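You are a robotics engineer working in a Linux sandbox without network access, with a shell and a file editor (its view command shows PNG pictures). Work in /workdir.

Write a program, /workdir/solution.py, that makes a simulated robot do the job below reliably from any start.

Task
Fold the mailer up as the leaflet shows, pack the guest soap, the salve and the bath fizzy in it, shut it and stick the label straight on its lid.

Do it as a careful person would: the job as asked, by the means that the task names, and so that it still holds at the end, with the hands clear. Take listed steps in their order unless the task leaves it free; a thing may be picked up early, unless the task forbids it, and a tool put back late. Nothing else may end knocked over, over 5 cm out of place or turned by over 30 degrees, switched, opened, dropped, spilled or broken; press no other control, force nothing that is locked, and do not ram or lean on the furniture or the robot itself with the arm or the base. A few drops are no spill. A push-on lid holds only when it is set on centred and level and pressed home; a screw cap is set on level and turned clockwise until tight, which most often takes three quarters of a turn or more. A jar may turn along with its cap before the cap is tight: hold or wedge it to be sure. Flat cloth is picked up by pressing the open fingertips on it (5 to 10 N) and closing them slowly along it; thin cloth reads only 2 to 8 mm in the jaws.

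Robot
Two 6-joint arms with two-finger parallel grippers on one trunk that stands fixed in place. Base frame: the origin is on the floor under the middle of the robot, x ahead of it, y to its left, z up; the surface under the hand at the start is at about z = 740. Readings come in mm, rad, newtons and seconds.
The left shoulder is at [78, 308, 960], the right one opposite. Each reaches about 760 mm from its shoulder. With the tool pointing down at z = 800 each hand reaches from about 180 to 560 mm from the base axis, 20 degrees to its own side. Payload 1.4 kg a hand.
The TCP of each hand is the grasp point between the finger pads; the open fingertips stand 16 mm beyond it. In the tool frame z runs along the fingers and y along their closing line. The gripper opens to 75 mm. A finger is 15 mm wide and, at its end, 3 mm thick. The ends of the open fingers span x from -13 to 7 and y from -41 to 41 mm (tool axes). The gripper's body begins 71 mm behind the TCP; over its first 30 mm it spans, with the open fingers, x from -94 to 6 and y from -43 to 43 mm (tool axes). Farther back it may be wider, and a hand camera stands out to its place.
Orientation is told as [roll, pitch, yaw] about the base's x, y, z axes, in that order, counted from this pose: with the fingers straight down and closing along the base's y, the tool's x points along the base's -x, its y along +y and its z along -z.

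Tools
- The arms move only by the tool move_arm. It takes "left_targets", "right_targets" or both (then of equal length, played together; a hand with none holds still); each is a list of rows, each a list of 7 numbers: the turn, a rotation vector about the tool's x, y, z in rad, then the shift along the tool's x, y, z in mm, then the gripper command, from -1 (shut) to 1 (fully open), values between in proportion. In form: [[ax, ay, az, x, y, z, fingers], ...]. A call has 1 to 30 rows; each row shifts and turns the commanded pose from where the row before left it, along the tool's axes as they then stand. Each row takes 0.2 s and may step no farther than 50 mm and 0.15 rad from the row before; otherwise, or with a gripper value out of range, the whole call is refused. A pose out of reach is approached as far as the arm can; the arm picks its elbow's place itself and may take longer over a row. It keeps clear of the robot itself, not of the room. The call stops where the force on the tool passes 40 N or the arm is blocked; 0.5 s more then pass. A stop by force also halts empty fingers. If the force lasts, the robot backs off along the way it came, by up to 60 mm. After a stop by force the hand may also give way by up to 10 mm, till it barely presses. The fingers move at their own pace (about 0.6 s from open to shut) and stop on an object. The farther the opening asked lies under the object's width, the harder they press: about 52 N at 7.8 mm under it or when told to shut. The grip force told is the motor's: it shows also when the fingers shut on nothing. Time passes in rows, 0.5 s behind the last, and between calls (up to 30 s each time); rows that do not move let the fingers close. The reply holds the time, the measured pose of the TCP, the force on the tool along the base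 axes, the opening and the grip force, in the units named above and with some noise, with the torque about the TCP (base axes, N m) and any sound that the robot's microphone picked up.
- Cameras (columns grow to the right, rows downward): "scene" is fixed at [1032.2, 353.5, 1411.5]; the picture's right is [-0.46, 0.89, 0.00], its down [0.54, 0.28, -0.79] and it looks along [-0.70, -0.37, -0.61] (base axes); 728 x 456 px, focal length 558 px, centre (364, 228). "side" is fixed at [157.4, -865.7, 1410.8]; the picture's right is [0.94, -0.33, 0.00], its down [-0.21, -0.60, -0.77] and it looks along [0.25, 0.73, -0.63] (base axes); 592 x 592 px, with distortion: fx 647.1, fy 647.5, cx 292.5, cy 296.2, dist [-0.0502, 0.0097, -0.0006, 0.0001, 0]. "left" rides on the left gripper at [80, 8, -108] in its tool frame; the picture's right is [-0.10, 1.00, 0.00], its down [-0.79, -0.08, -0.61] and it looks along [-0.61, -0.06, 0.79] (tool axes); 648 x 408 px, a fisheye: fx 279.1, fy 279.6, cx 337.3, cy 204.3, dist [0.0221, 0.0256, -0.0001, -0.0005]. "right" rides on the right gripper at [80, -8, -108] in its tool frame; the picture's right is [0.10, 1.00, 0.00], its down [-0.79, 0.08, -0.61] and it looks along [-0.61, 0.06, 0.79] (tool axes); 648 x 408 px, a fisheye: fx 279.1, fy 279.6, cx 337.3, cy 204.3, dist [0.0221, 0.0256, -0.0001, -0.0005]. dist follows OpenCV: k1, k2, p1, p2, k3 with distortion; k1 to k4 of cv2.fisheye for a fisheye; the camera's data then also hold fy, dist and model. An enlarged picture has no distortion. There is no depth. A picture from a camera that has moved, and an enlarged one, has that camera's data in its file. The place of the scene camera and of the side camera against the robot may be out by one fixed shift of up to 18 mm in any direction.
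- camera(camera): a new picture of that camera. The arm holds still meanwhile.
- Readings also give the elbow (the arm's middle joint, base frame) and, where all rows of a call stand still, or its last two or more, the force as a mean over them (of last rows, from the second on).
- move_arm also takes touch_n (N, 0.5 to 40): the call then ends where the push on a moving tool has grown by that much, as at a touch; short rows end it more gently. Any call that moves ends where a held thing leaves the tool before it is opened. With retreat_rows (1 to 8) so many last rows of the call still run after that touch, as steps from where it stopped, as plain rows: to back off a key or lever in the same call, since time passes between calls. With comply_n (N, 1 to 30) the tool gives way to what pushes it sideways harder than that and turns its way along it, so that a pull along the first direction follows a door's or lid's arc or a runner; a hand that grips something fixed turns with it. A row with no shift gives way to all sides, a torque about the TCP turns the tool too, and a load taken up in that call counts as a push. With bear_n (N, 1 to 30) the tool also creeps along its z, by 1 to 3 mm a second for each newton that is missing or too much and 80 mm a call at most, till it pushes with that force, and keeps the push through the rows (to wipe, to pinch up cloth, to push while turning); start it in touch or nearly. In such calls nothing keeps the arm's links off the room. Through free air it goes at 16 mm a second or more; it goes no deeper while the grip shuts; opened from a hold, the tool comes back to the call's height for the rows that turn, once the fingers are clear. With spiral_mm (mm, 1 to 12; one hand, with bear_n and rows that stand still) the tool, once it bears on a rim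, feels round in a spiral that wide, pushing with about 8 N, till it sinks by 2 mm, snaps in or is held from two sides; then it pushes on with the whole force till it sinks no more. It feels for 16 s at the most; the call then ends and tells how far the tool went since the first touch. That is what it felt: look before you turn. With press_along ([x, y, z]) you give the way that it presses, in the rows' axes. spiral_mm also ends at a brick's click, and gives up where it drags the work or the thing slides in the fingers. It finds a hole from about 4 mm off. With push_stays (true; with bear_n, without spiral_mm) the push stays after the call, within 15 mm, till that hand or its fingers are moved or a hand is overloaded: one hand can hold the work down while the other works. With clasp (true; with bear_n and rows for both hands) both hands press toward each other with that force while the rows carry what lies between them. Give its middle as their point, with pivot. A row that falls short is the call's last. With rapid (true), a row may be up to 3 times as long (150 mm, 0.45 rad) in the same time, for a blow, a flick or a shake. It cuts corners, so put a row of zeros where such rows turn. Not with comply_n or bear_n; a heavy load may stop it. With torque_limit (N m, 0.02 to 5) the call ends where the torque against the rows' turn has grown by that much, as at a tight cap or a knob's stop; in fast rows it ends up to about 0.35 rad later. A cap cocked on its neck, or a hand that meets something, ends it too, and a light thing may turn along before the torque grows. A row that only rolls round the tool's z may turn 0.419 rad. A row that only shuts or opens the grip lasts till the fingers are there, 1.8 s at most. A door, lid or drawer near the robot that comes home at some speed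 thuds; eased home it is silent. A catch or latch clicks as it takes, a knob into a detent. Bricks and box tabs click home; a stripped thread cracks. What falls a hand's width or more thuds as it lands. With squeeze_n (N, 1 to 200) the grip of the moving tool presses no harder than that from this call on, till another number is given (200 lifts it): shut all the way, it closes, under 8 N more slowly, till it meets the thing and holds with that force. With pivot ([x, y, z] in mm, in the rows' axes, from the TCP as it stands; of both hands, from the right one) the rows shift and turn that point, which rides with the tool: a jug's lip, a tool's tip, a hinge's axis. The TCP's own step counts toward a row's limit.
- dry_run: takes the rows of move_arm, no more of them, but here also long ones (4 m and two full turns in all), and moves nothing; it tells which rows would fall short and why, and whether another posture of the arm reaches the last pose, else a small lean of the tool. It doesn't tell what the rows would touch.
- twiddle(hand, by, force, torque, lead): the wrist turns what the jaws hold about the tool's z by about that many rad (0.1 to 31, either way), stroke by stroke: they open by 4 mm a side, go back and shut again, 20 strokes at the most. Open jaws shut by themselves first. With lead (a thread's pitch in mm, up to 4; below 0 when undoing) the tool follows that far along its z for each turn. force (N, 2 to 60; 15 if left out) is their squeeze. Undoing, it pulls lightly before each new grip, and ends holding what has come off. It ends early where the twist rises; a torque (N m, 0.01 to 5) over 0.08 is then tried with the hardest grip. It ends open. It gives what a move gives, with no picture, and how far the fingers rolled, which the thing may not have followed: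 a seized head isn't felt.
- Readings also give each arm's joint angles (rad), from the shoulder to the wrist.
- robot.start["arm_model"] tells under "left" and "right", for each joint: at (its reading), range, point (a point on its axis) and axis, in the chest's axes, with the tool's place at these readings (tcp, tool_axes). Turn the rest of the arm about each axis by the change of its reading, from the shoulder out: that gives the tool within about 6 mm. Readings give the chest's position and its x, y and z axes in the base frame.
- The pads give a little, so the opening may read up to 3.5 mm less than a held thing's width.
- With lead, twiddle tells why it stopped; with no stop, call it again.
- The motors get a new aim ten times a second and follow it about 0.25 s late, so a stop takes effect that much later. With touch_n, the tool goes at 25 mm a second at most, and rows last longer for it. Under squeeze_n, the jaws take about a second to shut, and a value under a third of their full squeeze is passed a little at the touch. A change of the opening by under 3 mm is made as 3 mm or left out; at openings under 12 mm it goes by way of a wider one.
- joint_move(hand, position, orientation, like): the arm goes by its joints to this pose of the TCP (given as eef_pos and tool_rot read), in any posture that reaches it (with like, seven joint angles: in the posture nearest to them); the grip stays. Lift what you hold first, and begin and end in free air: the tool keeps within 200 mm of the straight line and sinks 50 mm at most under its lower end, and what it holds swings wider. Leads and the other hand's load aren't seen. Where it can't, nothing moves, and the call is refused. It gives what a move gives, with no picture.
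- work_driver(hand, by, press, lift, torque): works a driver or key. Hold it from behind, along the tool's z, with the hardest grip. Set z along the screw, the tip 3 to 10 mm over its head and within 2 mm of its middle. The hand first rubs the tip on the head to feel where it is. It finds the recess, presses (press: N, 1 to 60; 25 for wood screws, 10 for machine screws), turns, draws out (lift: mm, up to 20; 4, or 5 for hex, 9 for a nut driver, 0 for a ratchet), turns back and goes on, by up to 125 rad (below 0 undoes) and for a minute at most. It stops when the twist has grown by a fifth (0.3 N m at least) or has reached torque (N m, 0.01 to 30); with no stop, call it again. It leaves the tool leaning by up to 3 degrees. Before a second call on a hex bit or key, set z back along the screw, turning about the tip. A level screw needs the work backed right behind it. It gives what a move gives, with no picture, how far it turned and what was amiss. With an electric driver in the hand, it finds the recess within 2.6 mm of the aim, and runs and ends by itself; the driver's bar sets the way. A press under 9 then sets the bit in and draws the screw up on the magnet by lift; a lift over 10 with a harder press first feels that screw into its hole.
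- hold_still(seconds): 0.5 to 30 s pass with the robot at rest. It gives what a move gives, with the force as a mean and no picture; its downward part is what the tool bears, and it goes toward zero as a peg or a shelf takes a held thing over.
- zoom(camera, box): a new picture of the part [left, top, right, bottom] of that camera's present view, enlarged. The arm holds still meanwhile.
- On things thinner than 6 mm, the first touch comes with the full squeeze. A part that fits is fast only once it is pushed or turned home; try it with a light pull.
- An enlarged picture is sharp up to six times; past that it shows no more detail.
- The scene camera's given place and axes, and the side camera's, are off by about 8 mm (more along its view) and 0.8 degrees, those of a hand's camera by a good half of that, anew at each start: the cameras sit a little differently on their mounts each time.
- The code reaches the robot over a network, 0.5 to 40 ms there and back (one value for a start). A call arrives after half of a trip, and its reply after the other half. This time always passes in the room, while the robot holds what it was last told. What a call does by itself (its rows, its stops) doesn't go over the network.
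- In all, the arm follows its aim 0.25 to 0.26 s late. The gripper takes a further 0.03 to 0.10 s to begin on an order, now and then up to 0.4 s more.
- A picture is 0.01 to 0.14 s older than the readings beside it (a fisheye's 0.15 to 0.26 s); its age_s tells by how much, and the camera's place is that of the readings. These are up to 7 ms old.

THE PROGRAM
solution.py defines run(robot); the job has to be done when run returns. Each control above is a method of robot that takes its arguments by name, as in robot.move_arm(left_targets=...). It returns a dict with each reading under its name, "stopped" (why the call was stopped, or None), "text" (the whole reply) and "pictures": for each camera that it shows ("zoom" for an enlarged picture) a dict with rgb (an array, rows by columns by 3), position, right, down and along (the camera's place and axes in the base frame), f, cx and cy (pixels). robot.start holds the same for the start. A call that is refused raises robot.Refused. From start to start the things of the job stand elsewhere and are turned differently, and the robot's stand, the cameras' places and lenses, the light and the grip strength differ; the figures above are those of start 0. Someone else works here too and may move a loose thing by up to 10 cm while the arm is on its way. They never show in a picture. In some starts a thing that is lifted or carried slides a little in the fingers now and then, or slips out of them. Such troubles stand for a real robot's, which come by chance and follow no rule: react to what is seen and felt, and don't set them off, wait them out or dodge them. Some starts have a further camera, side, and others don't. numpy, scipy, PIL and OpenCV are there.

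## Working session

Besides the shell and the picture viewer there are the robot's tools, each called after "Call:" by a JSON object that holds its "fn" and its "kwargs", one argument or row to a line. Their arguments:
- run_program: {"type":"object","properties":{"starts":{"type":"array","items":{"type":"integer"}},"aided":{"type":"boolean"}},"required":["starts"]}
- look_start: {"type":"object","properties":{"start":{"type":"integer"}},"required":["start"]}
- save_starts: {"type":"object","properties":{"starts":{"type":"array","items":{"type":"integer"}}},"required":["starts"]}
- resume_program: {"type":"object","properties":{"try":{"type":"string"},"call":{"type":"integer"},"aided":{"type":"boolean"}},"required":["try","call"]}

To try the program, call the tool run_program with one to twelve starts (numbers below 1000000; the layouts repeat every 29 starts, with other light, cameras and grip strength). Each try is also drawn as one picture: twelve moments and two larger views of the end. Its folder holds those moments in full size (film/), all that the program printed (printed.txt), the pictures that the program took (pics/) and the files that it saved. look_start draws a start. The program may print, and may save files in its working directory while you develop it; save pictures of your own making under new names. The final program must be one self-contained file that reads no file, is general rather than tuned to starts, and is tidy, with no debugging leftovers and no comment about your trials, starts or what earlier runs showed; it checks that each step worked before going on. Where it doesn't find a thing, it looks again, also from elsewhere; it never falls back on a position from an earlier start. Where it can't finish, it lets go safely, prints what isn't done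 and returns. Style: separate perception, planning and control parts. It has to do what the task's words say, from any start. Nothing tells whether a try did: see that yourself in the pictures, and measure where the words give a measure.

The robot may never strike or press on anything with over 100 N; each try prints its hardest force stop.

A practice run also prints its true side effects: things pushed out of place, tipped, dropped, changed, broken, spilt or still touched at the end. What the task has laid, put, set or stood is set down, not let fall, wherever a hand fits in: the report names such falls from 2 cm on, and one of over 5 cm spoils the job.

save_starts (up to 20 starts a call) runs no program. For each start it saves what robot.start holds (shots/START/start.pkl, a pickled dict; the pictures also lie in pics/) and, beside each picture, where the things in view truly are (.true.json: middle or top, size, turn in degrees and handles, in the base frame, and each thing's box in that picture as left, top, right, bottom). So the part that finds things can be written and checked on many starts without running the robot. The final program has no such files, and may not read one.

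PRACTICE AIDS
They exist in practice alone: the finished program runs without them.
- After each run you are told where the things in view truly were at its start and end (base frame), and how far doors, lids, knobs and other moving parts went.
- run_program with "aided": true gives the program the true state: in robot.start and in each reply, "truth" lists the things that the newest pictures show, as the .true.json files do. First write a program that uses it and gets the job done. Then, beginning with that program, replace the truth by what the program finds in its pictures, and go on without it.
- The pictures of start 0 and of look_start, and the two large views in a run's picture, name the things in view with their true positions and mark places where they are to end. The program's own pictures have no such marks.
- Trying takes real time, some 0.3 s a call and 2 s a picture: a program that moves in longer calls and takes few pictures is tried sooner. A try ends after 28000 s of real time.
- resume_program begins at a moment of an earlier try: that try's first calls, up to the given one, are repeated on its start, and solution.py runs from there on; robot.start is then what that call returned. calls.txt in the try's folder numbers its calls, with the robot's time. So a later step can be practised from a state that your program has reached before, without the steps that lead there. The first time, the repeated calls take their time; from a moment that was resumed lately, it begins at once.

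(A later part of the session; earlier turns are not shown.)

```bash
cd /workdir && cat runs/077_start0/log.txt | cut -c1-170; sed -n '/= bend_flap/,$p' runs/077_start7/log.txt | cut -c1-170;  sed -n '/= raise_walls/,$p' runs/077_start3/log.txt | cut -c1-170 | head -8; grep -a 'tilt\|catch\|heave' runs/049_start3/log.txt | cut -c1-200
```

```text
    calibrate (17, '318,-191,-70', 0.39) 2.3s
    find_leaflet 640,-230,-88 0.6s
===== explore call 67
    find_goods {'bath fizzy': '546,140,0', 'guest soap': '510,254,4', 'salve': '476,185,0'} 0.4s
    find_goods {'bath fizzy': '550,141,0', 'guest soap': '511,257,6', 'salve': '480,186,0'} 0.2s
    find_label {'label': '356,-516,-122'} 0.2s
    find_label {'label': '359,-515,-122'} 0.1s
===== place_blank call 86
    plan_place flat 318,-191,-70 (-57) -> 341,-114,-91 (25) 0.9s
#91   observe place_blank None 318,-191,-70 moved 0,-0,0   0.1s
#93 t102 place_blank L(-71,18,13) F(-0,0,2) g0.0 R(72,20,13) F(0,0,2) g0.0 |  | off 0,-0,-0 z0 tilt0
#94 t107 place_blank L(-121,85,1) F(1,-3,5) g0.0 R(12,42,2) F(1,0,2) g0.0 |  | off -45,38,-13 z0 tilt0
#95 t109 place_blank L(-119,85,83) F(-0,-1,-3) g0.0 R(16,38,81) F(-2,-2,-2) g0.0 |  | off -46,38,-13 z1 tilt0
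#100   observe place_blank None 338,-135,-83 moved -46,38,-13   0.1s
#102 t113 place_blank L(-71,21,12) F(-2,1,3) g0.0 R(72,19,10) F(-0,-5,3) g0.0 |  | off 0,0,-0 z1 tilt0
#103 t116 place_blank L(-98,40,1) F(-4,-7,4) g0.0 R(45,13,3) F(1,1,2) g0.0 |  | off -19,4,-6 z0 tilt0
#104 t118 place_blank L(-92,40,81) F(0,0,-3) g0.0 R(48,13,83) F(0,1,-3) g0.0 |  | off -19,5,-6 z0 tilt0
#109   observe place_blank None 341,-115,-89 moved -19,5,-6   0.1s
#111 t122 place_blank L(-71,19,12) F(-0,-0,2) g0.0 R(72,20,12) F(-1,-1,1) g0.0 |  | off 0,0,0 z0 tilt0
#112 t124 place_blank L(-76,27,1) F(-4,-6,3) g0.0 R(73,16,2) F(-1,7,4) g0.0 |  | off -0,-1,-1 z0 tilt0
#113 t126 place_blank L(-72,24,83) F(-3,-1,-3) g0.0 R(73,16,83) F(1,-1,-2) g0.0 |  | off -0,-1,-1 z0 tilt0
#118   observe place_blank None 340,-115,-90 moved -0,-1,-1   0.1s
===== bend_flap_up call 120
#122 t140 pinned L(-31,161,-3) F(-8,-6,22) g0.0 |  | off 0,0,0 z1 tilt0
#128   observe bend_flap_up right 340,-115,-90 moved 0,0,0   0.1s
#130 t151 bend_flap_up R(126,172,28) F(-1,6,0) g39.9 | rf=8 | off 0,0,0 z1 tilt0
#131 t152 bend_flap_up R(127,173,78) F(-1,0,-2) g39.9 |  | off 0,0,0 z1 tilt0
#132 t154 pinned L(-31,172,72) F(5,5,-4) g0.0 |  | off 0,1,0 z1 tilt0
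#137   observe bend_flap_up right 341,-115,-90 moved 0,1,0 rf=8  0.1s
===== raise_walls call 138
    plan_place walls 341,-115,-90 (13) -> 357,-97,-91 (27) 1.2s
    plan_heave ['0,55,6', '86,40,6', '49,25,6', '24,51,6'] 1.1s
#140 t162 pinned L(-14,-23,-0) F(0,-0,16) g0.0 |  | off 0,0,0 z0 tilt0
#146   observe raise_walls right 341,-115,-90 moved 0,0,0   0.1s
#147 t172 raise_walls R(93,171,14) F(9,3,19) g7.1 | rf=38 | off -5,2,4 z1 tilt0
FAILED raise_walls the lid's flap was missed
#148 t173 at L(-16,-22,-0) F(-1,-0,15) g0.0 R(93,171,14) F(9,4,19) g7.1 |  | off -5,2,4 z1 tilt0
===== bend_flap_up call 111
#113 t132 pinned L(-28,160,-4) F(-7,-7,20) g0.0 |  | off -0,0,0 z1 tilt0
#119   observe bend_flap_up right 355,-42,-95 moved 0,0,-0   0.1s
#121 t144 bend_flap_up R(127,170,28) F(-3,12,-3) g40.0 |  | off -0,0,0 z1 tilt0
#122 t145 bend_flap_up R(126,172,76) F(-0,-1,-3) g40.0 |  | off -0,0,0 z1 tilt0
#123 t147 pinned L(-31,171,72) F(1,-0,-3) g0.0 |  | off -0,0,0 z1 tilt0
#128   observe bend_flap_up right 355,-42,-95 moved 0,0,-0 rf=0  0.1s
#130 t152 pinned L(-28,162,-4) F(-7,-6,19) g0.0 |  | off -0,0,0 z1 tilt0
#136   observe bend_flap_up right 355,-42,-95 moved 0,0,-0   0.1s
#138 t163 bend_flap_up R(126,171,27) F(0,0,-1) g40.0 | rf=11 | off -0,0,0 z1 tilt0
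#139 t164 bend_flap_up R(126,172,78) F(-0,0,-2) g40.0 |  | off -0,0,0 z1 tilt0
#140 t165 pinned L(-30,171,73) F(-1,-1,-3) g0.0 |  | off -0,1,0 z1 tilt0
#145   observe bend_flap_up right 356,-42,-95 moved -0,1,-0 rf=11  0.1s
===== raise_walls call 146
    plan_heave ['0,50,6', '86,24,6', '49,25,6', '24,43,6'] 1.2s
#148 t173 pinned L(-11,-25,-0) F(3,1,12) g0.0 |  | off 0,0,0 z0 tilt0
#154   observe raise_walls right 356,-42,-95 moved 0,0,-0   0.1s
#155 t178 raise_walls R(95,179,21) F(-0,12,2) g2.2 | rf=48 | off -5,1,3 z0 tilt0
#157 t184 raise_walls R(107,58,114) F(-1,3,2) g2.2 | rf=27 front=6 back=76 | off -3,-2,1 z6 tilt6
#158 t190 held L(-12,-27,2) F(1,-2,15) g0.0 R(107,58,114) F(-0,3,0) g2.2 |  | off -3,-2,1 z6 tilt6
#159 t192 raise_walls R(106,124,89) F(-2,-7,-0) g2.0 | front=2 back=45 | off -4,-0,2 z3 tilt2
#160 t194 pinned L(-10,-21,71) F(-1,-1,-3) g0.0 |  | off -4,5,1 z4 tilt3
#163 t205 raise_walls R(101,160,74) F(1,-8,1) g2.0 | rf=38 back=37 | off -7,18,-1 z21 tilt13
#164 t208 raise_walls L(-66,-80,23) F(-4,-3,2) g43.7 | lo=2 back=35 | off -7,18,-1 z19 tilt11
#165 t210 raise_walls L(-68,-81,36) F(3,2,-1) g0.0 R(105,134,94) F(0,5,-2) g2.0 | rf=23 lfe=2 back=46 | off -8,17,-2 z5 tilt2
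FAILED raise_walls the front wall was missed
#166 t211 at L(-68,-81,36) F(2,2,-0) g0.0 R(105,134,94) F(0,4,-2) g2.0 |  | off -8,17,-2 z5 tilt2
===== raise_walls call 141
    plan_heave ['0,50,10', '94,16,10', '54,25,10', '29,40,10'] 0.0s
#143 t161 pinned L(-12,-26,-1) F(0,-2,18) g0.0 |  | off -0,-0,0 z0 tilt0
#149   observe raise_walls right 356,-42,-97 moved 0,0,0   0.1s
#150 t166 raise_walls R(95,179,25) F(1,1,6) g2.2 | rf=47 | off -2,3,2 z0 tilt0
#152 t172 raise_walls R(108,50,121) F(3,1,-1) g2.2 | rf=21 back=88 lid=6 | off -3,4,2 z1 tilt0
#153 t178 held L(-14,-23,-0) F(-1,-1,15) g0.0 R(108,50,121) F(4,2,1) g2.2 |  | off -3,4,3 z0 tilt0
#154 t180 raise_walls R(104,124,106) F(2,-5,5) g2.2 | rf=26 back=52 | off -3,4,3 z0 tilt0
heave (0, 50, 6) [86 24  6] t136 #101 L[-14.3 -23.9   1. ] F[ 0. -0. 14.] g0.0 R[108.1  58.9 116.1] F[1. 2. 1.] g2.2 | rf=28 back=80 lid=4 | box [333. -18. 742. -88.   0.]
tilt t153 #108 L[-67.  -95.7  98.3] F[ 1. -1.  1.] g64.4 R[101.1 159.5  71.6] F[ -1. -10.   0.] g2.2 | rf=41 back=38 lo=2 | box [393. -13. 759. -90.  15.]
catch t159 #110 L[-68.2 -76.3  36.2] F[2. 1. 1.] g6.7 R[105.2 133.2  93.5] F[ 0.  1. -1.] g2.2 | rf=25 front=45 lo=1 lid=4 back=48 | box [390. -11. 747. -90.   5.]
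```

```bash
cd /workdir && cat > exp/f1.py <<'E'
def close(job,tag,cam,at,rad=15):
    v=_look(job.rig,cam,apply(job.box,np.array(at)+rad*np.r_[np.eye(3),-np.eye(3)])); NP[0]+=1; cv2.imwrite(f'p{NP[0]:02d}_{tag}.png',np.clip(v.rgb[:,:,::-1],0,255).astype(np.uint8))
def run(robot):
    job=self=begin(robot); rig=job.rig; st=lift_flap()
    with self.pinned("left", [(x, 172) for x in (30, 50, 70)], st, against=(-1, 0)):
        job.approach('right',st[0])
        for i,w in enumerate(st):
            if 14<=i<20: continue
            job.go('right',[w]); t=apply(inverse(job.box),rig.tip('right')@pose((0,20,0))@[0,0,0,1])[:3] if 0 else max((apply(inverse(job.box)@rig.tip('right'),(0,s*20,0)) for s in(-1,1)),key=lambda p:p[0])
            say('      ',i,t,est(job,'right'),tangles(job).get('right flap'))
            if i in(2,6,8,10,11,12): close(job,f's{i}','right',t,12)
E
python build.py exp/f1.py runs/077_start7/ck_bend_flap_up.pkl
```

```text
resume at call 111
```

Call:
{"fn": "resume_program", "kwargs": {
  "try": "077_start7",
  "call": 111,
  "aided": true
}}

```text
start 7: the program ran to its end; ended at 152 s after 27 calls; force stops 0; side effects: none; picture: runs/078_start7/film.png
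truly, at the start (base frame, mm): mailer middle [421.0, -43.0, 741.0], turned -95.0 degrees; guest soap middle [693.0, 312.0, 757.0], turned -30.0 degrees; mailer inside top [425.0, -43.0, 743.0], turned -95.0 degrees; salve middle [627.0, 271.0, 756.0], turned -38.0 degrees; bath fizzy middle [657.0, 195.0, 756.0], turned 147.0 degrees; label middle [602.0, -473.0, 815.0], turned -65.0 degrees; body wash bottle middle [299.0, 617.0, 1155.0], turned 3.0 degrees; mailer right front ear middle [328.0, -155.0, 741.0], turned to -0.0 degrees (shut 90.0, open 0.0); mailer front wall middle [336.0, -36.0, 741.0], turned to 0.0 degrees (shut 90.0, open 0.0); body wash bottle middle [241.0, 663.0, 1155.0], turned 1.0 degrees; mailer right outer wall middle [411.0, -170.0, 741.0], turned to -0.0 degrees (shut 90.0, open 0.0); mailer right wall top middle [408.0, -202.0, 741.0], turned to 0.0 degrees (shut 90.0, open 0.0); body wash bottle middle [418.0, 618.0, 1155.0], turned -3.0 degrees; body wash bottle middle [359.0, 663.0, 1155.0], turned -1.0 degrees; body lotion bottle middle [299.0, 616.0, 842.0], turned 0.0 degrees; mailer right inner wall middle [406.0, -234.0, 741.0], turned to 0.0 degrees (shut 90.0, open 0.0)
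truly, at the end (base frame, mm): mailer middle [372.0, -40.0, 742.0], turned -95.0 degrees; guest soap middle [693.0, 312.0, 757.0], turned -30.0 degrees; mailer inside top [376.0, -40.0, 743.0], turned -95.0 degrees; salve middle [627.0, 271.0, 756.0], turned -38.0 degrees; bath fizzy middle [657.0, 195.0, 756.0], turned 147.0 degrees; label middle [602.0, -473.0, 815.0], turned -65.0 degrees; mailer right lid wing middle [531.0, -163.0, 746.0], turned to 12.3 degrees (shut 90.0, open 0.0); mailer right back ear middle [444.0, -167.0, 742.0], turned to 0.0 degrees (shut 90.0, open 0.0); mailer lid middle [540.0, -56.0, 741.0], turned to 0.0 degrees (shut 90.0, open 0.0); mailer left lid wing middle [552.0, 52.0, 742.0], turned to 0.1 degrees (shut 90.0, open 0.0); mailer back wall middle [457.0, -48.0, 742.0], turned to -0.0 degrees (shut 90.0, open 0.0); mailer tuck flap middle [620.0, -63.0, 742.0], turned to 0.0 degrees (shut 90.0, open 0.0); mailer left back ear middle [467.0, 72.0, 742.0], turned to 0.0 degrees (shut 90.0, open 0.0); mailer right outer wall middle [359.0, -167.0, 742.0], turned to 0.0 degrees (shut 90.0, open 0.0); mailer right wall top middle [356.0, -199.0, 742.0], turned to -0.0 degrees (shut 90.0, open 0.0); mailer right inner wall middle [353.0, -230.0, 742.0], turned to -0.0 degrees (shut 90.0, open 0.0)
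truly, parts that move: mailer right front ear turns from 90 (shut) to 0 (open) degrees: -0 at the start, -0 to -0 on the way, 0 at the end; mailer front wall turns from 90 (shut) to 0 (open) degrees: 0 at the start, 0 to 0 on the way, 0 at the end; mailer right outer wall turns from 90 (shut) to 0 (open) degrees: -0 at the start, -0 to -0 on the way, 0 at the end; mailer right wall top turns from 90 (shut) to 0 (open) degrees: 0 at the start, 0 to 0 on the way, -0 at the end; mailer right inner wall turns from 90 (shut) to 0 (open) degrees: 0 at the start, 0 to 0 on the way, -0 at the end; mailer left inner wall turns from 90 (shut) to 0 (open) degrees: 0 at the start, 0 to 0 on the way, -0 at the end; mailer left front ear turns from 90 (shut) to 0 (open) degrees: -0 at the start, -0 to -0 on the way, 0 at the end; mailer left wall top turns from 90 (shut) to 0 (open) degrees: 0 at the start, 0 to 0 on the way, -0 at the end
```

```bash
cd /workdir && ./last.sh 3 420 | grep -av '^#'
```

```text
runs/078_start7 13:55
       0 [138.6 170.8  61.1] [ 0. -0.  1.] 0.0
       1 [139.9 172.    7.1] [-1.  0. -1.] 0.0
       2 [140.8 170.4  -1.3] [-1.  1. -3.] 0.0
       3 [136.5 169.7  -1.6] [-5.  1. -3.] -0.0
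       4 [135.  169.6  -1.2] [-9.  1. -4.] 0.0
       5 [135.2 169.4  -1.9] [-9.  2. -8.] -0.0
       6 [134.  168.8  -2.3] [-13.   1.  -8.] -0.0
       7 [133.7 169.   -1.6] [-13.   1.  -5.] 0.0
       8 [133.5 169.3  -0.4] [-13.   0.   0.] 0.0
       9 [133.4 169.8   1.7] [-14.   1.  -1.] 2.6
       10 [133.4 169.8   4.4] [-12.   0.   3.] 4.8
       11 [132.6 169.9  11.3] [-12.   0.   2.] 13.0
       12 [130.4 169.9  19. ] [-12.   1.  -1.] 23.4
       13 [127.3 170.4  26.2] [-11.   0.  -2.] 33.4
       20 [127.4 170.5  26.2] [-11.   0.  -2.] 33.4
       21 [124.6 170.   28.4] [0. 1. 2.] 12.3
       22 [147.6 170.4  23.4] [-0.  1.  0.] 12.3
```

View /workdir/tmp/m.png

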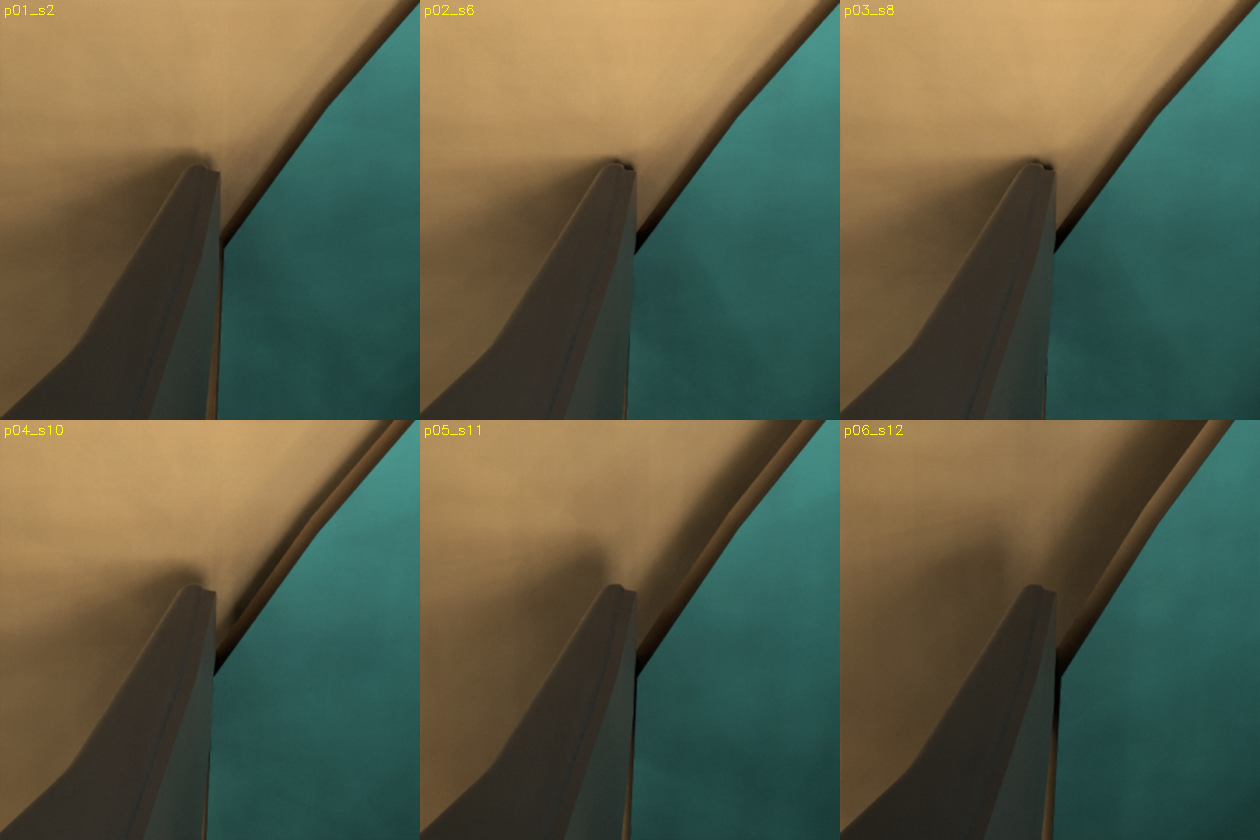

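```bash
cd /workdir && cat > tmp/ed.py <<'E'
from rep import *
cut('src/45_folds.py','def lift_flap(','def scoop_flap(','''def bracing_flap(angle, thrust=THRUST, press=0.0):
    """One finger presses against the flap's cut edge, so that friction takes the flap along."""
    along = cosd(angle) * RIGHTWARD - sind(angle) * DOWN
    return Waypoint((87, 172, 0.5) + 48 * along, -90, (11, 0), FORK, press * DOWN - thrust * along, finger=RIGHTWARD)


def brace_flap():
    """The fingertip slides along the table up to the flat flap."""
    beside = bracing_flap(0, 0).but((4, 0, 0))
    return [beside.but((0, 0, 60)), beside.but((0, 0, 5)), *3 * [beside.but(force=4 * DOWN)],
            *(bracing_flap(0, thrust, 5) for thrust in (2, 4, 6, 8, 9))]


def lift_flap():
    """The strokes that bend the braced flap up, and that let it back and leave it."""
    slack = bracing_flap(34, 0)
    return ([bracing_flap(0, THRUST, press) for press in (8, 8, 8, 5, 3)] + [*map(bracing_flap, range(0, 71, 10))],
            [*map(bracing_flap, (58, 46, 34)), slack, slack.but((15, 0, 5)), slack.but((15, 0, 50))])


''')
rep('src/48_places.py','ends(lift_flap(), scoop','ends(brace_flap(), scoop','ends(catch_front_wall())','catch_front_wall()')
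rep('src/60_job.py','''lift_flap(), against=(-1, 0)):
                self.do("right", lift_flap())
                self.withdraw("right", (0, 0, 50))
            self.angles["right flap"] = 15''','''lift, against=(-1, 0)):
                self.do("right", brace_flap())
                self.go("right", lift, 30)
                self.rig.wait(3)
                self.go("right", leave)
            self.angles["right flap"] = 30''','''    def bend_flap_up(self):
''','''    def bend_flap_up(self):
        lift, leave = lift_flap()
''','''self.angles["right flap"] > 8''','''self.angles["right flap"] > 10''',
'''        self.go("left", catch[1:3])''','''        self.angles |= {"pitch": 14, "back": leant[0] + 14, "right flap": leant[1]}
        self.observe("left", "pitch", "back")
        self.angles |= {"pitch": 0, "back": slack[0]}
        self.go("left", catch[:3])''')
rep('src/10_mailer.py','''    frames = {"bottom": np.eye(4)}''','''    frames = {"bottom": turn_about((0, 56.5, 0), RIGHTWARD, -angles.get("pitch", 0.0))}''',
'by the given crease angles (degrees)."""','by these crease angles and the bottom\'s pitch (degrees)."""')
rep('exp/dev.py',"A={n:t['now'] for n,t in P.items()};","A={n:t['now'] for n,t in P.items()}|{'pitch':m['tilt']};")
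E
python tmp/ed.py && python build.py exp/all.py
```

```text
(no output)
```

Call:
{"fn": "run_program", "kwargs": {
  "starts": [3,0,7],
  "aided": true
}}

```text
start 3: the program ran to its end; ended at 396 s after 288 calls; force stops 0; side effects: wj mailer left front ear is still touched; wj mailer left back ear is still touched; wj mailer right side is still touched; wj mailer right inner is still touched; picture: runs/079_start3/film.png
truly, at the start (base frame, mm): mailer middle [417.0, -44.0, 741.0], turned -102.0 degrees; guest soap middle [525.0, 282.0, 757.0], turned 115.0 degrees; mailer inside top [420.0, -45.0, 743.0], turned -102.0 degrees; salve middle [602.0, 278.0, 756.0], turned 107.0 degrees; bath fizzy middle [620.0, 357.0, 756.0], turned -68.0 degrees; label middle [502.0, -438.0, 815.0], turned -72.0 degrees; body wash bottle middle [249.0, 667.0, 1155.0], turned 3.0 degrees; body wash bottle middle [368.0, 668.0, 1155.0], turned -3.0 degrees; body lotion bottle middle [249.0, 666.0, 842.0], turned 0.0 degrees; body wash bottle middle [309.0, 713.0, 1155.0], turned -1.0 degrees; body lotion bottle middle [132.0, 661.0, 842.0], turned 1.0 degrees; body lotion bottle middle [367.0, 664.0, 842.0], turned 1.0 degrees; body lotion bottle middle [310.0, 706.0, 842.0], turned 7.0 degrees; body wash bottle middle [426.0, 713.0, 1155.0], turned 7.0 degrees; body wash bottle middle [485.0, 672.0, 1155.0], turned 0.0 degrees; body lotion bottle middle [74.0, 706.0, 842.0], turned 5.0 degrees
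truly, at the end (base frame, mm): mailer middle [369.0, -40.0, 742.0], turned -90.0 degrees; guest soap middle [525.0, 282.0, 757.0], turned 115.0 degrees; mailer inside top [373.0, -40.0, 743.0], turned -90.0 degrees; salve middle [602.0, 278.0, 756.0], turned 107.0 degrees; bath fizzy middle [620.0, 357.0, 756.0], turned -68.0 degrees; label middle [502.0, -438.0, 815.0], turned -72.0 degrees; mailer right front ear middle [337.0, -135.0, 770.0], turned to 89.5 degrees (shut 90.0, open 0.0); mailer left front ear middle [337.0, 55.0, 769.0], turned to 90.1 degrees (shut 90.0, open 0.0); mailer right inner wall middle [369.0, -130.0, 774.0], turned to 106.3 degrees (shut 90.0, open 0.0); mailer right outer wall middle [369.0, -138.0, 771.0], turned to 89.7 degrees (shut 90.0, open 0.0); mailer right wall top middle [369.0, -135.0, 801.0], turned to 69.7 degrees (shut 90.0, open 0.0); mailer left outer wall middle [369.0, 88.0, 742.0], turned to 0.9 degrees (shut 90.0, open 0.0); mailer left back ear middle [403.0, 55.0, 771.0], turned to 90.1 degrees (shut 90.0, open 0.0); mailer right back ear middle [403.0, -135.0, 772.0], turned to 89.5 degrees (shut 90.0, open 0.0); mailer left wall top middle [369.0, 120.0, 743.0], turned to 0.2 degrees (shut 90.0, open 0.0); mailer left inner wall middle [369.0, 152.0, 743.0], turned to 0.1 degrees (shut 90.0, open 0.0)
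truly, parts that move: mailer right inner wall turns from 90 (shut) to 0 (open) degrees: 0 at the start, -0.9 to 107.3 on the way, 106.3 at the end; mailer right wall top turns from 90 (shut) to 0 (open) degrees: 0 at the start, -1.8 to 97.6 on the way, 69.7 at the end; mailer right front ear turns from 90 (shut) to 0 (open) degrees: -0 at the start, -0 to 154.9 on the way, 89.5 at the end; mailer right outer wall turns from 90 (shut) to 0 (open) degrees: -0 at the start, -6.8 to 90.4 on the way, 89.7 at the end; mailer right back ear turns from 90 (shut) to 0 (open) degrees: 0 at the start, 0 to 136.7 on the way, 89.5 at the end; mailer left front ear turns from 90 (shut) to 0 (open) degrees: -0 at the start, -0.6 to 128.8 on the way, 90.1 at the end; mailer left inner wall turns from 90 (shut) to 0 (open) degrees: 0 at the start, 0 to 0.1 on the way, 0.1 at the end; mailer left wall top turns from 90 (shut) to 0 (open) degrees: 0 at the start, 0 to 0.2 on the way, 0.2 at the end

start 0: the program ran to its end; ended at 253 s after 195 calls; force stops 1, the hardest at 48 N; side effects: wj mailer front is still touched; picture: runs/079_start0/film.png
truly, at the start (base frame, mm): mailer middle [312.0, -195.0, 741.0], turned -70.0 degrees; guest soap middle [507.0, 251.0, 757.0], turned 5.0 degrees; mailer inside top [316.0, -193.0, 743.0], turned -70.0 degrees; salve middle [477.0, 180.0, 756.0], turned -3.0 degrees; bath fizzy middle [545.0, 135.0, 756.0], turned -178.0 degrees; label middle [348.0, -520.0, 815.0], turned -123.0 degrees; mailer back wall middle [393.0, -166.0, 741.0], turned to -0.0 degrees (shut 90.0, open 0.0); body lotion bottle middle [267.0, 564.0, 842.0], turned 1.0 degrees; body wash bottle middle [385.0, 572.0, 1155.0], turned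 0.0 degrees; mailer front wall middle [232.0, -223.0, 741.0], turned to 0.0 degrees (shut 90.0, open 0.0); mailer right outer wall middle [355.0, -315.0, 741.0], turned to -0.0 degrees (shut 90.0, open 0.0); body lotion bottle middle [384.0, 561.0, 842.0], turned -2.0 degrees; body wash bottle middle [326.0, 613.0, 1155.0], turned 7.0 degrees; mailer right back ear middle [432.0, -279.0, 741.0], turned to 0.0 degrees (shut 90.0, open 0.0); mailer left outer wall middle [269.0, -75.0, 741.0], turned to -0.0 degrees (shut 90.0, open 0.0); mailer left back ear middle [351.0, -54.0, 741.0], turned to 0.0 degrees (shut 90.0, open 0.0)
truly, at the end (base frame, mm): mailer middle [353.0, -147.0, 742.0], turned -101.0 degrees; guest soap middle [507.0, 251.0, 757.0], turned 5.0 degrees; mailer inside top [357.0, -148.0, 743.0], turned -101.0 degrees; salve middle [477.0, 180.0, 756.0], turned -3.0 degrees; bath fizzy middle [545.0, 135.0, 756.0], turned -178.0 degrees; label middle [348.0, -520.0, 815.0], turned -123.0 degrees; mailer right front ear middle [275.0, -254.0, 769.0], turned to 0.3 degrees (shut 90.0, open 0.0); mailer left front ear middle [320.0, -19.0, 769.0], turned to -0.7 degrees (shut 90.0, open 0.0); mailer front wall middle [298.0, -137.0, 770.0], turned to 89.6 degrees (shut 90.0, open 0.0); mailer right outer wall middle [329.0, -273.0, 742.0], turned to 0.1 degrees (shut 90.0, open 0.0); mailer left outer wall middle [377.0, -22.0, 742.0], turned to 0.5 degrees (shut 90.0, open 0.0); mailer right wall top middle [323.0, -304.0, 742.0], turned to -0.1 degrees (shut 90.0, open 0.0); mailer right inner wall middle [317.0, -336.0, 742.0], turned to -0.0 degrees (shut 90.0, open 0.0); mailer left wall top middle [383.0, 10.0, 742.0], turned to 0.0 degrees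 (shut 90.0, open 0.0); mailer left back ear middle [446.0, -43.0, 765.0], turned to 0.4 degrees (shut 90.0, open 0.0); mailer left inner wall middle [389.0, 41.0, 742.0], turned to -0.0 degrees (shut 90.0, open 0.0)
truly, parts that move: mailer back wall turns from 90 (shut) to 0 (open) degrees: -0 at the start, -0 to 81.5 on the way, 57.3 at the end; mailer front wall turns from 90 (shut) to 0 (open) degrees: 0 at the start, 0 to 97.3 on the way, 89.6 at the end; mailer right outer wall turns from 90 (shut) to 0 (open) degrees: -0 at the start, -0 to 0.9 on the way, 0.1 at the end; mailer right back ear turns from 90 (shut) to 0 (open) degrees: 0 at the start, 0 to 0.1 on the way, 0.1 at the end; mailer left outer wall turns from 90 (shut) to 0 (open) degrees: -0 at the start, -0 to 2.3 on the way, 0.5 at the end; mailer left back ear turns from 90 (shut) to 0 (open) degrees: 0 at the start, 0 to 0.4 on the way, 0.4 at the end; mailer right front ear turns from 90 (shut) to 0 (open) degrees: -0 at the start, -0 to 0.3 on the way, 0.3 at the end; mailer right wall top turns from 90 (shut) to 0 (open) degrees: 0 at the start, -0.1 to 0 on the way, -0.1 at the end

start 7: the program ran to its end; ended at 771 s after 513 calls; force stops 0; side effects: none; picture: runs/079_start7/film.png
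truly, at the start (base frame, mm): mailer middle [421.0, -43.0, 741.0], turned -95.0 degrees; guest soap middle [693.0, 312.0, 757.0], turned -30.0 degrees; mailer inside top [425.0, -43.0, 743.0], turned -95.0 degrees; salve middle [627.0, 271.0, 756.0], turned -38.0 degrees; bath fizzy middle [657.0, 195.0, 756.0], turned 147.0 degrees; label middle [602.0, -473.0, 815.0], turned -65.0 degrees; body wash bottle middle [299.0, 617.0, 1155.0], turned 3.0 degrees; mailer right front ear middle [328.0, -155.0, 741.0], turned to -0.0 degrees (shut 90.0, open 0.0); mailer front wall middle [336.0, -36.0, 741.0], turned to 0.0 degrees (shut 90.0, open 0.0); body wash bottle middle [241.0, 663.0, 1155.0], turned 1.0 degrees; mailer right outer wall middle [411.0, -170.0, 741.0], turned to -0.0 degrees (shut 90.0, open 0.0); mailer right wall top middle [408.0, -202.0, 741.0], turned to 0.0 degrees (shut 90.0, open 0.0); body wash bottle middle [418.0, 618.0, 1155.0], turned -3.0 degrees; body wash bottle middle [359.0, 663.0, 1155.0], turned -1.0 degrees; body lotion bottle middle [299.0, 616.0, 842.0], turned 0.0 degrees; mailer right inner wall middle [406.0, -234.0, 741.0], turned to 0.0 degrees (shut 90.0, open 0.0)
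truly, at the end (base frame, mm): mailer middle [385.0, 12.0, 741.0], turned -101.0 degrees; guest soap middle [387.0, 16.0, 755.0], turned -11.0 degrees; mailer inside top [389.0, 11.0, 743.0], turned -101.0 degrees; bath fizzy middle [399.0, -38.0, 754.0], turned 73.0 degrees; label middle [602.0, -473.0, 815.0], turned -65.0 degrees; mailer left lid wing middle [399.0, 99.0, 815.0], turned to 88.8 degrees (shut 90.0, open 0.0); mailer left wall top middle [403.0, 106.0, 800.0], turned to 80.3 degrees (shut 90.0, open 0.0); mailer right wall top middle [368.0, -81.0, 800.0], turned to 83.0 degrees (shut 90.0, open 0.0); mailer right lid wing middle [367.0, -70.0, 815.0], turned to 98.4 degrees (shut 90.0, open 0.0); mailer left outer wall middle [403.0, 109.0, 771.0], turned to 89.6 degrees (shut 90.0, open 0.0); mailer right outer wall middle [367.0, -85.0, 771.0], turned to 89.6 degrees (shut 90.0, open 0.0); mailer tuck flap middle [328.0, 23.0, 855.0], turned to 54.8 degrees (shut 90.0, open 0.0); mailer right inner wall middle [369.0, -78.0, 772.0], turned to 96.2 degrees (shut 90.0, open 0.0); body lotion bottle middle [299.0, 616.0, 842.0], turned 0.0 degrees; mailer lid middle [396.0, 10.0, 832.0], turned to 52.9 degrees (shut 90.0, open 0.0); body wash bottle middle [299.0, 617.0, 1155.0], turned 3.0 degrees
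truly, parts that move: mailer right front ear turns from 90 (shut) to 0 (open) degrees: -0 at the start, -0 to 152.8 on the way, 89.5 at the end; mailer front wall turns from 90 (shut) to 0 (open) degrees: 0 at the start, 0 to 97.2 on the way, 90.9 at the end; mailer right outer wall turns from 90 (shut) to 0 (open) degrees: -0 at the start, -5.3 to 90.5 on the way, 89.6 at the end; mailer right wall top turns from 90 (shut) to 0 (open) degrees: 0 at the start, -1.5 to 94.8 on the way, 83 at the end; mailer right inner wall turns from 90 (shut) to 0 (open) degrees: 0 at the start, -0.9 to 110.2 on the way, 96.2 at the end; mailer left inner wall turns from 90 (shut) to 0 (open) degrees: 0 at the start, -2.5 to 110.2 on the way, 98.9 at the end; mailer left front ear turns from 90 (shut) to 0 (open) degrees: -0 at the start, -1.5 to 127.8 on the way, 89.5 at the end; mailer left wall top turns from 90 (shut) to 0 (open) degrees: 0 at the start, -3.1 to 83 on the way, 80.3 at the end
```

```bash
cd /workdir && ./s.sh 3; for s in 0 3 7; do echo; sed -n '/= bend_flap/,$p' runs/079_start$s/log.txt | cut -c1-170 | grep -av 'pinned\|moved -\?0,-\?0,-\?0  ' | head -32; done
```

```text
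14:17
--- runs/079_start0
   !![189] right hand out of reach, approached as far as the arm can: row 6 (row 6: the arm would meet the robot's body; short by 4.0 mm and 0.0 rad)
   !![191] stopped in row 9 (right hand): the force on the tool passed its limit at 48 N (the readings are from after the stop); the commanded pose is now the measured on
#191 t253 HIT L(-63,-55,40) F(0,1,0) g2.5 R(113,-69,38) F(3,-3,1) g0.0 |  | off -2,2,0 z1 tilt0
FAILED fold_right_ears force stop
#191 t253 at L(-63,-55,40) F(0,1,0) g2.5 R(113,-69,38) F(3,-3,1) g0.0 |  | off -2,2,0 z1 tilt0
--- runs/079_start3
#283 t395 roll_side R(92,-20,24) F(2,-1,-0) g10.9 | ri=107 | off -2,-1,0 z1 tilt0
FAILED fold_right_side the right inner wall doesn't roll in
#284 t396 at L(-97,-2,5) F(-0,0,-1) g2.0 R(93,-21,24) F(1,-3,-0) g13.4 |  | off -1,-1,0 z1 tilt0
--- runs/079_start7
#511 t767 stick_label L(20,-32,107) F(-0,-0,-3) g0.0 | lid=53 | off 3,-31,-10 z0 tilt0
===== end call 513
FINISHED

===== bend_flap_up call 111
#120 t138 bend_flap_up R(113,170,3) F(7,9,8) g40.5 |  | off 0,0,-0 z1 tilt0
#121 t141 bend_flap_up R(100,170,37) F(7,-0,1) g40.5 | rf=43 | off 0,0,-0 z1 tilt0
#122 t145 held L(-31,163,-2) F(-6,-1,22) g0.0 R(100,170,37) F(7,0,1) g40.5 |  | off 0,0,-0 z1 tilt0
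#123 t148 bend_flap_up R(123,171,77) F(-0,-0,-3) g39.9 | rf=21 | off 0,0,-0 z1 tilt0
#129   observe bend_flap_up right 323,-112,-88 moved 0,0,-0 rf=21  0.1s
===== raise_walls call 130
    plan_place walls 323,-112,-88 (-23) -> 374,-143,-98 (26) 1.5s
    plan_heave ['0,50,6', '86,40,6', '49,25,6', '24,47,6'] 1.0s
#139 t164 raise_walls R(100,174,16) F(-0,-9,2) g2.1 | rf=50 | off 0,0,-0 z0 tilt0
#141 t170 raise_walls R(101,52,125) F(-1,2,4) g2.1 | rf=38 back=82 lid=7 | off 1,-2,-2 z0 tilt0
#142 t175 held L(-12,-24,0) F(1,-0,17) g0.0 R(101,52,125) F(-1,2,5) g2.1 |  | off 1,-2,-2 z0 tilt0
#143 t178 raise_walls R(104,130,99) F(-3,-3,3) g2.1 | rf=24 back=47 lid=3 | off 1,-2,-2 z0 tilt0
#146 t184 carry R(104,128,98) F(-3,-2,3) g2.1 |  | off -0,-4,-2 z1 tilt0
#147 t186 carry R(104,126,97) F(-4,-5,2) g2.1 |  | off 1,-10,-2 z1 tilt0
#149 t193 raise_walls R(100,158,74) F(-1,-7,1) g2.1 | rf=44 lid=0 back=39 | off 2,-4,-2 z21 tilt14
#154   observe raise_walls left 369,-144,-100 moved 2,-4,-2 pitch=14 back=39  0.1s
#155 t198 raise_walls L(-68,-81,22) F(-4,-3,3) g43.3 | lo=2 back=37 | off -0,-0,-0 z18 tilt12
#156 t200 raise_walls L(-67,-76,36) F(5,3,-1) g6.3 R(104,132,96) F(-0,2,1) g2.1 | rf=24 front=47 lid=6 back=49 | off 1,-5,-2 z7 tilt6
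===== set_walls call 158
    plan_second_heave ((56, 24, 42), (116, -7, 42), (76, 0, 42)) 0.1s
#159 t205 set_walls R(105,116,103) F(0,-6,1) g2.1 |  | off -3,-2,1 z9 tilt6
#160 t209 set_walls R(103,5,110) F(-0,-0,2) g2.1 | rf=-5 front=51 | off -11,-8,-0 z7 tilt4
#161 t214 held L(-75,-82,32) F(1,1,0) g6.3 R(103,5,110) F(1,-0,2) g2.1 |  | off -11,-8,-0 z7 tilt4
#162 t218 set_walls R(141,101,143) F(-3,-8,-1) g49.8 | rf=6 front=58 back=61 lid=1 | off -5,-9,-1 z8 tilt5
#163 t220 set_walls L(-68,-46,40) F(-5,-7,1) g2.3 | front=97 | off -2,5,1 z10 tilt6
#164 t225 held L(-68,-46,40) F(-5,-7,3) g2.3 R(141,101,143) F(-3,-5,-0) g49.8 |  | off -2,5,1 z10 tilt6
#165 t227 set_walls L(-71,-82,32) F(5,2,-2) g2.3 | front=62 back=59 | off -3,-16,-2 z6 tilt3
#166 t228 leave_front_wall L(-74,-98,71) F(4,3,-2) g44.1 | front=55 | off -3,-14,-1 z0 tilt0
#171   observe set_walls left 356,-139,-101 moved -3,-14,-1 front=55 back=58  0.1s
===== fold_right_ears call 172
#179 t236 take_front_wall L(-57,-72,35) F(-3,-4,3) g2.5 | front=67 | off 5,-1,0 z0 tilt0

===== bend_flap_up call 114
#123 t140 bend_flap_up R(113,169,2) F(5,7,2) g40.3 |  | off -0,0,0 z1 tilt0
#124 t143 bend_flap_up R(79,170,41) F(2,-10,1) g40.0 | rf=10 | off -0,0,0 z1 tilt0
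#125 t146 held L(-28,162,-4) F(-5,-7,23) g0.0 R(79,170,41) F(3,-9,1) g40.0 |  | off -0,0,0 z1 tilt0
#126 t150 bend_flap_up R(121,171,79) F(0,1,-3) g40.0 |  | off -0,0,0 z1 tilt0
#132   observe bend_flap_up right 370,-52,-99 moved 0,0,0 rf=10  0.1s
#141 t162 bend_flap_up R(112,170,2) F(9,-13,3) g40.6 |  | off -0,0,0 z1 tilt0
#142 t166 bend_flap_up R(83,170,39) F(4,-9,-1) g40.0 | rf=70 | off -0,0,0 z1 tilt0
#143 t170 held L(-27,162,-4) F(-6,-6,23) g0.0 R(83,170,39) F(4,-9,-0) g40.0 |  | off -0,0,0 z1 tilt0
#144 t173 bend_flap_up R(122,171,78) F(1,-3,-2) g40.0 | rf=38 | off -0,0,0 z1 tilt0
#150   observe bend_flap_up right 370,-53,-99 moved 1,0,0 rf=38  0.1s
===== raise_walls call 151
    plan_heave ['0,50,6', '90,16,6', '51,25,6', '26,40,6'] 0.6s
#160 t186 raise_walls R(99,177,17) F(-1,-2,2) g2.0 | rf=51 lid=-3 back=2 | off -1,1,0 z0 tilt0
#162 t192 raise_walls R(107,53,117) F(-0,3,3) g2.0 | rf=17 back=86 lid=3 | off -1,-1,0 z1 tilt0
#163 t198 held L(-11,-26,-0) F(1,-1,14) g0.0 R(107,53,117) F(0,2,2) g2.0 |  | off -1,-1,0 z0 tilt0
#164 t200 raise_walls R(105,122,99) F(-1,-5,-1) g2.0 | rf=25 back=53 lid=-1 | off -1,-0,0 z1 tilt0
#168 t213 raise_walls R(102,157,76) F(0,-7,1) g2.0 | rf=37 back=42 | off -2,5,-1 z19 tilt14
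#173   observe raise_walls left 375,-52,-100 moved -2,5,-1 pitch=14 back=42  0.1s
#174 t217 raise_walls L(-67,-81,21) F(-2,-3,2) g43.7 |  | off 0,0,0 z17 tilt12
#175 t219 raise_walls L(-66,-75,38) F(4,3,-3) g4.5 R(105,126,95) F(0,3,-1) g2.0 | rf=25 front=48 lid=4 back=55 | off -3,-2,0 z9 tilt8
===== set_walls call 177
    plan_second_heave ((56, 24, 22), (116, -7, 22), (76, 0, 22)) 0.0s
#178 t224 set_walls R(105,117,104) F(1,5,0) g2.2 |  | off -6,-3,2 z9 tilt7
#179 t227 set_walls R(104,4,112) F(0,-1,3) g2.2 | rf=-5 front=54 | off -13,-11,1 z6 tilt4
#180 t233 held L(-75,-83,33) F(-2,-0,-1) g2.2 R(104,3,112) F(2,-0,3) g2.2 | front=59 | off -13,-13,1 z6 tilt4
#181 t236 set_walls R(148,90,134) F(-4,-6,2) g50.1 | rf=10 lo=2 | off -11,-11,1 z7 tilt4
#182 t238 set_walls L(-68,-47,40) F(-2,-6,3) g2.2 | front=97 back=58 | off -4,3,2 z10 tilt6
#183 t243 held L(-68,-47,40) F(-3,-6,3) g2.2 R(147,89,134) F(-1,-2,-0) g50.1 |  | off -3,2,2 z10 tilt6
#184 t245 set_walls L(-69,-82,33) F(3,2,1) g2.2 | front=61 | off -2,-15,-1 z7 tilt3
#185 t247 leave_front_wall L(-73,-99,72) F(4,4,-2) g44.0 | front=55 | off -7,-12,1 z0 tilt0
#190   observe set_walls left 364,-43,-99 moved -7,-12,1 front=55 back=56  0.1s

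===== bend_flap_up call 111
#120 t138 bend_flap_up R(98,170,7) F(1,1,2) g40.0 |  | off 0,0,-0 z1 tilt0
#121 t142 bend_flap_up R(78,170,40) F(3,-10,1) g40.0 |  | off 0,0,-0 z1 tilt0
#122 t145 held L(-28,161,-4) F(-3,-7,21) g0.0 R(78,170,41) F(-0,2,0) g40.0 |  | off 0,0,-0 z1 tilt0
#123 t148 bend_flap_up R(122,173,81) F(1,-4,-1) g40.0 |  | off 0,0,-0 z1 tilt0
#129   observe bend_flap_up right 370,-53,-97 moved 0,0,0 rf=0  0.1s
#138 t161 bend_flap_up R(115,170,3) F(9,-1,3) g40.6 |  | off 0,0,-0 z1 tilt0
#139 t164 bend_flap_up R(78,170,41) F(5,-13,1) g40.0 | rf=11 | off 0,0,-0 z1 tilt0
#140 t168 held L(-29,163,-4) F(-5,-5,21) g0.0 R(78,171,42) F(-0,-1,2) g40.0 |  | off 0,0,-0 z1 tilt0
#141 t171 bend_flap_up R(121,171,80) F(-0,0,-2) g40.0 |  | off 0,0,-0 z1 tilt0
#147   observe bend_flap_up right 370,-53,-97 moved 0,0,0 rf=11  0.1s
===== raise_walls call 148
    plan_heave ['0,50,6', '86,24,6', '49,25,6', '24,43,6'] 1.2s
#157 t186 raise_walls R(99,176,19) F(0,-5,2) g2.2 | rf=50 | off -2,2,2 z0 tilt0
#159 t192 raise_walls R(107,56,114) F(-1,5,-1) g2.2 | rf=26 front=7 back=77 | off -1,-1,-0 z7 tilt7
#160 t198 held L(-12,-27,3) F(3,-3,17) g0.0 R(107,56,114) F(-1,4,-2) g2.2 |  | off -1,-1,-0 z7 tilt7
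#161 t200 raise_walls R(106,122,89) F(-3,-8,-2) g2.0 | front=3 back=46 lid=-2 | off -2,1,1 z3 tilt3
#165 t213 raise_walls R(101,160,75) F(1,-7,1) g2.0 | rf=37 front=1 lid=-0 back=37 | off -6,22,-2 z23 tilt13
#170   observe raise_walls left 393,-50,-99 moved -6,22,-2 pitch=13 back=37  0.1s
#171 t217 raise_walls L(-68,-80,22) F(-2,-3,2) g43.7 | lo=3 | off -0,0,-0 z23 tilt12
#172 t220 raise_walls L(-69,-71,40) F(3,3,1) g7.0 R(104,128,91) F(-1,0,-4) g2.0 | rf=24 front=42 lo=1 lid=3 back=51 | off -4,5,-0 z16 tilt8
===== set_walls call 174
    plan_second_heave ((56, 24, 22), (116, -7, 22), (76, 0, 22)) 0.0s
#175 t224 set_walls R(105,117,105) F(1,-1,1) g2.2 | lo=2 lid=6 | off -4,2,1 z14 tilt8
#176 t228 set_walls R(104,5,112) F(5,6,-1) g2.2 | rf=-5 front=60 | off -9,-13,-0 z10 tilt4
#177 t233 held L(-74,-82,33) F(-4,-1,0) g2.2 R(105,4,112) F(4,5,-1) g2.2 |  | off -9,-13,-0 z10 tilt4
#178 t236 set_walls R(147,89,135) F(-2,-6,1) g49.6 | rf=7 | off -7,-9,-0 z11 tilt5
#179 t238 set_walls L(-68,-46,42) F(-3,-9,3) g2.2 | front=96 | off -2,7,2 z15 tilt7
#180 t244 held L(-68,-45,42) F(-4,-6,2) g2.2 R(147,89,135) F(-2,-6,0) g49.6 |  | off -2,7,2 z14 tilt7
#181 t245 set_walls L(-71,-81,33) F(3,4,-2) g2.2 | front=61 back=59 | off -2,-14,-1 z9 tilt4
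#182 t247 leave_front_wall L(-74,-98,73) F(0,3,-2) g44.5 | front=55 lo=1 lid=0 | off -2,-12,-1 z1 tilt0
#187   observe set_walls left 381,-46,-100 moved -2,-12,-1 front=55 back=57  0.1s
```

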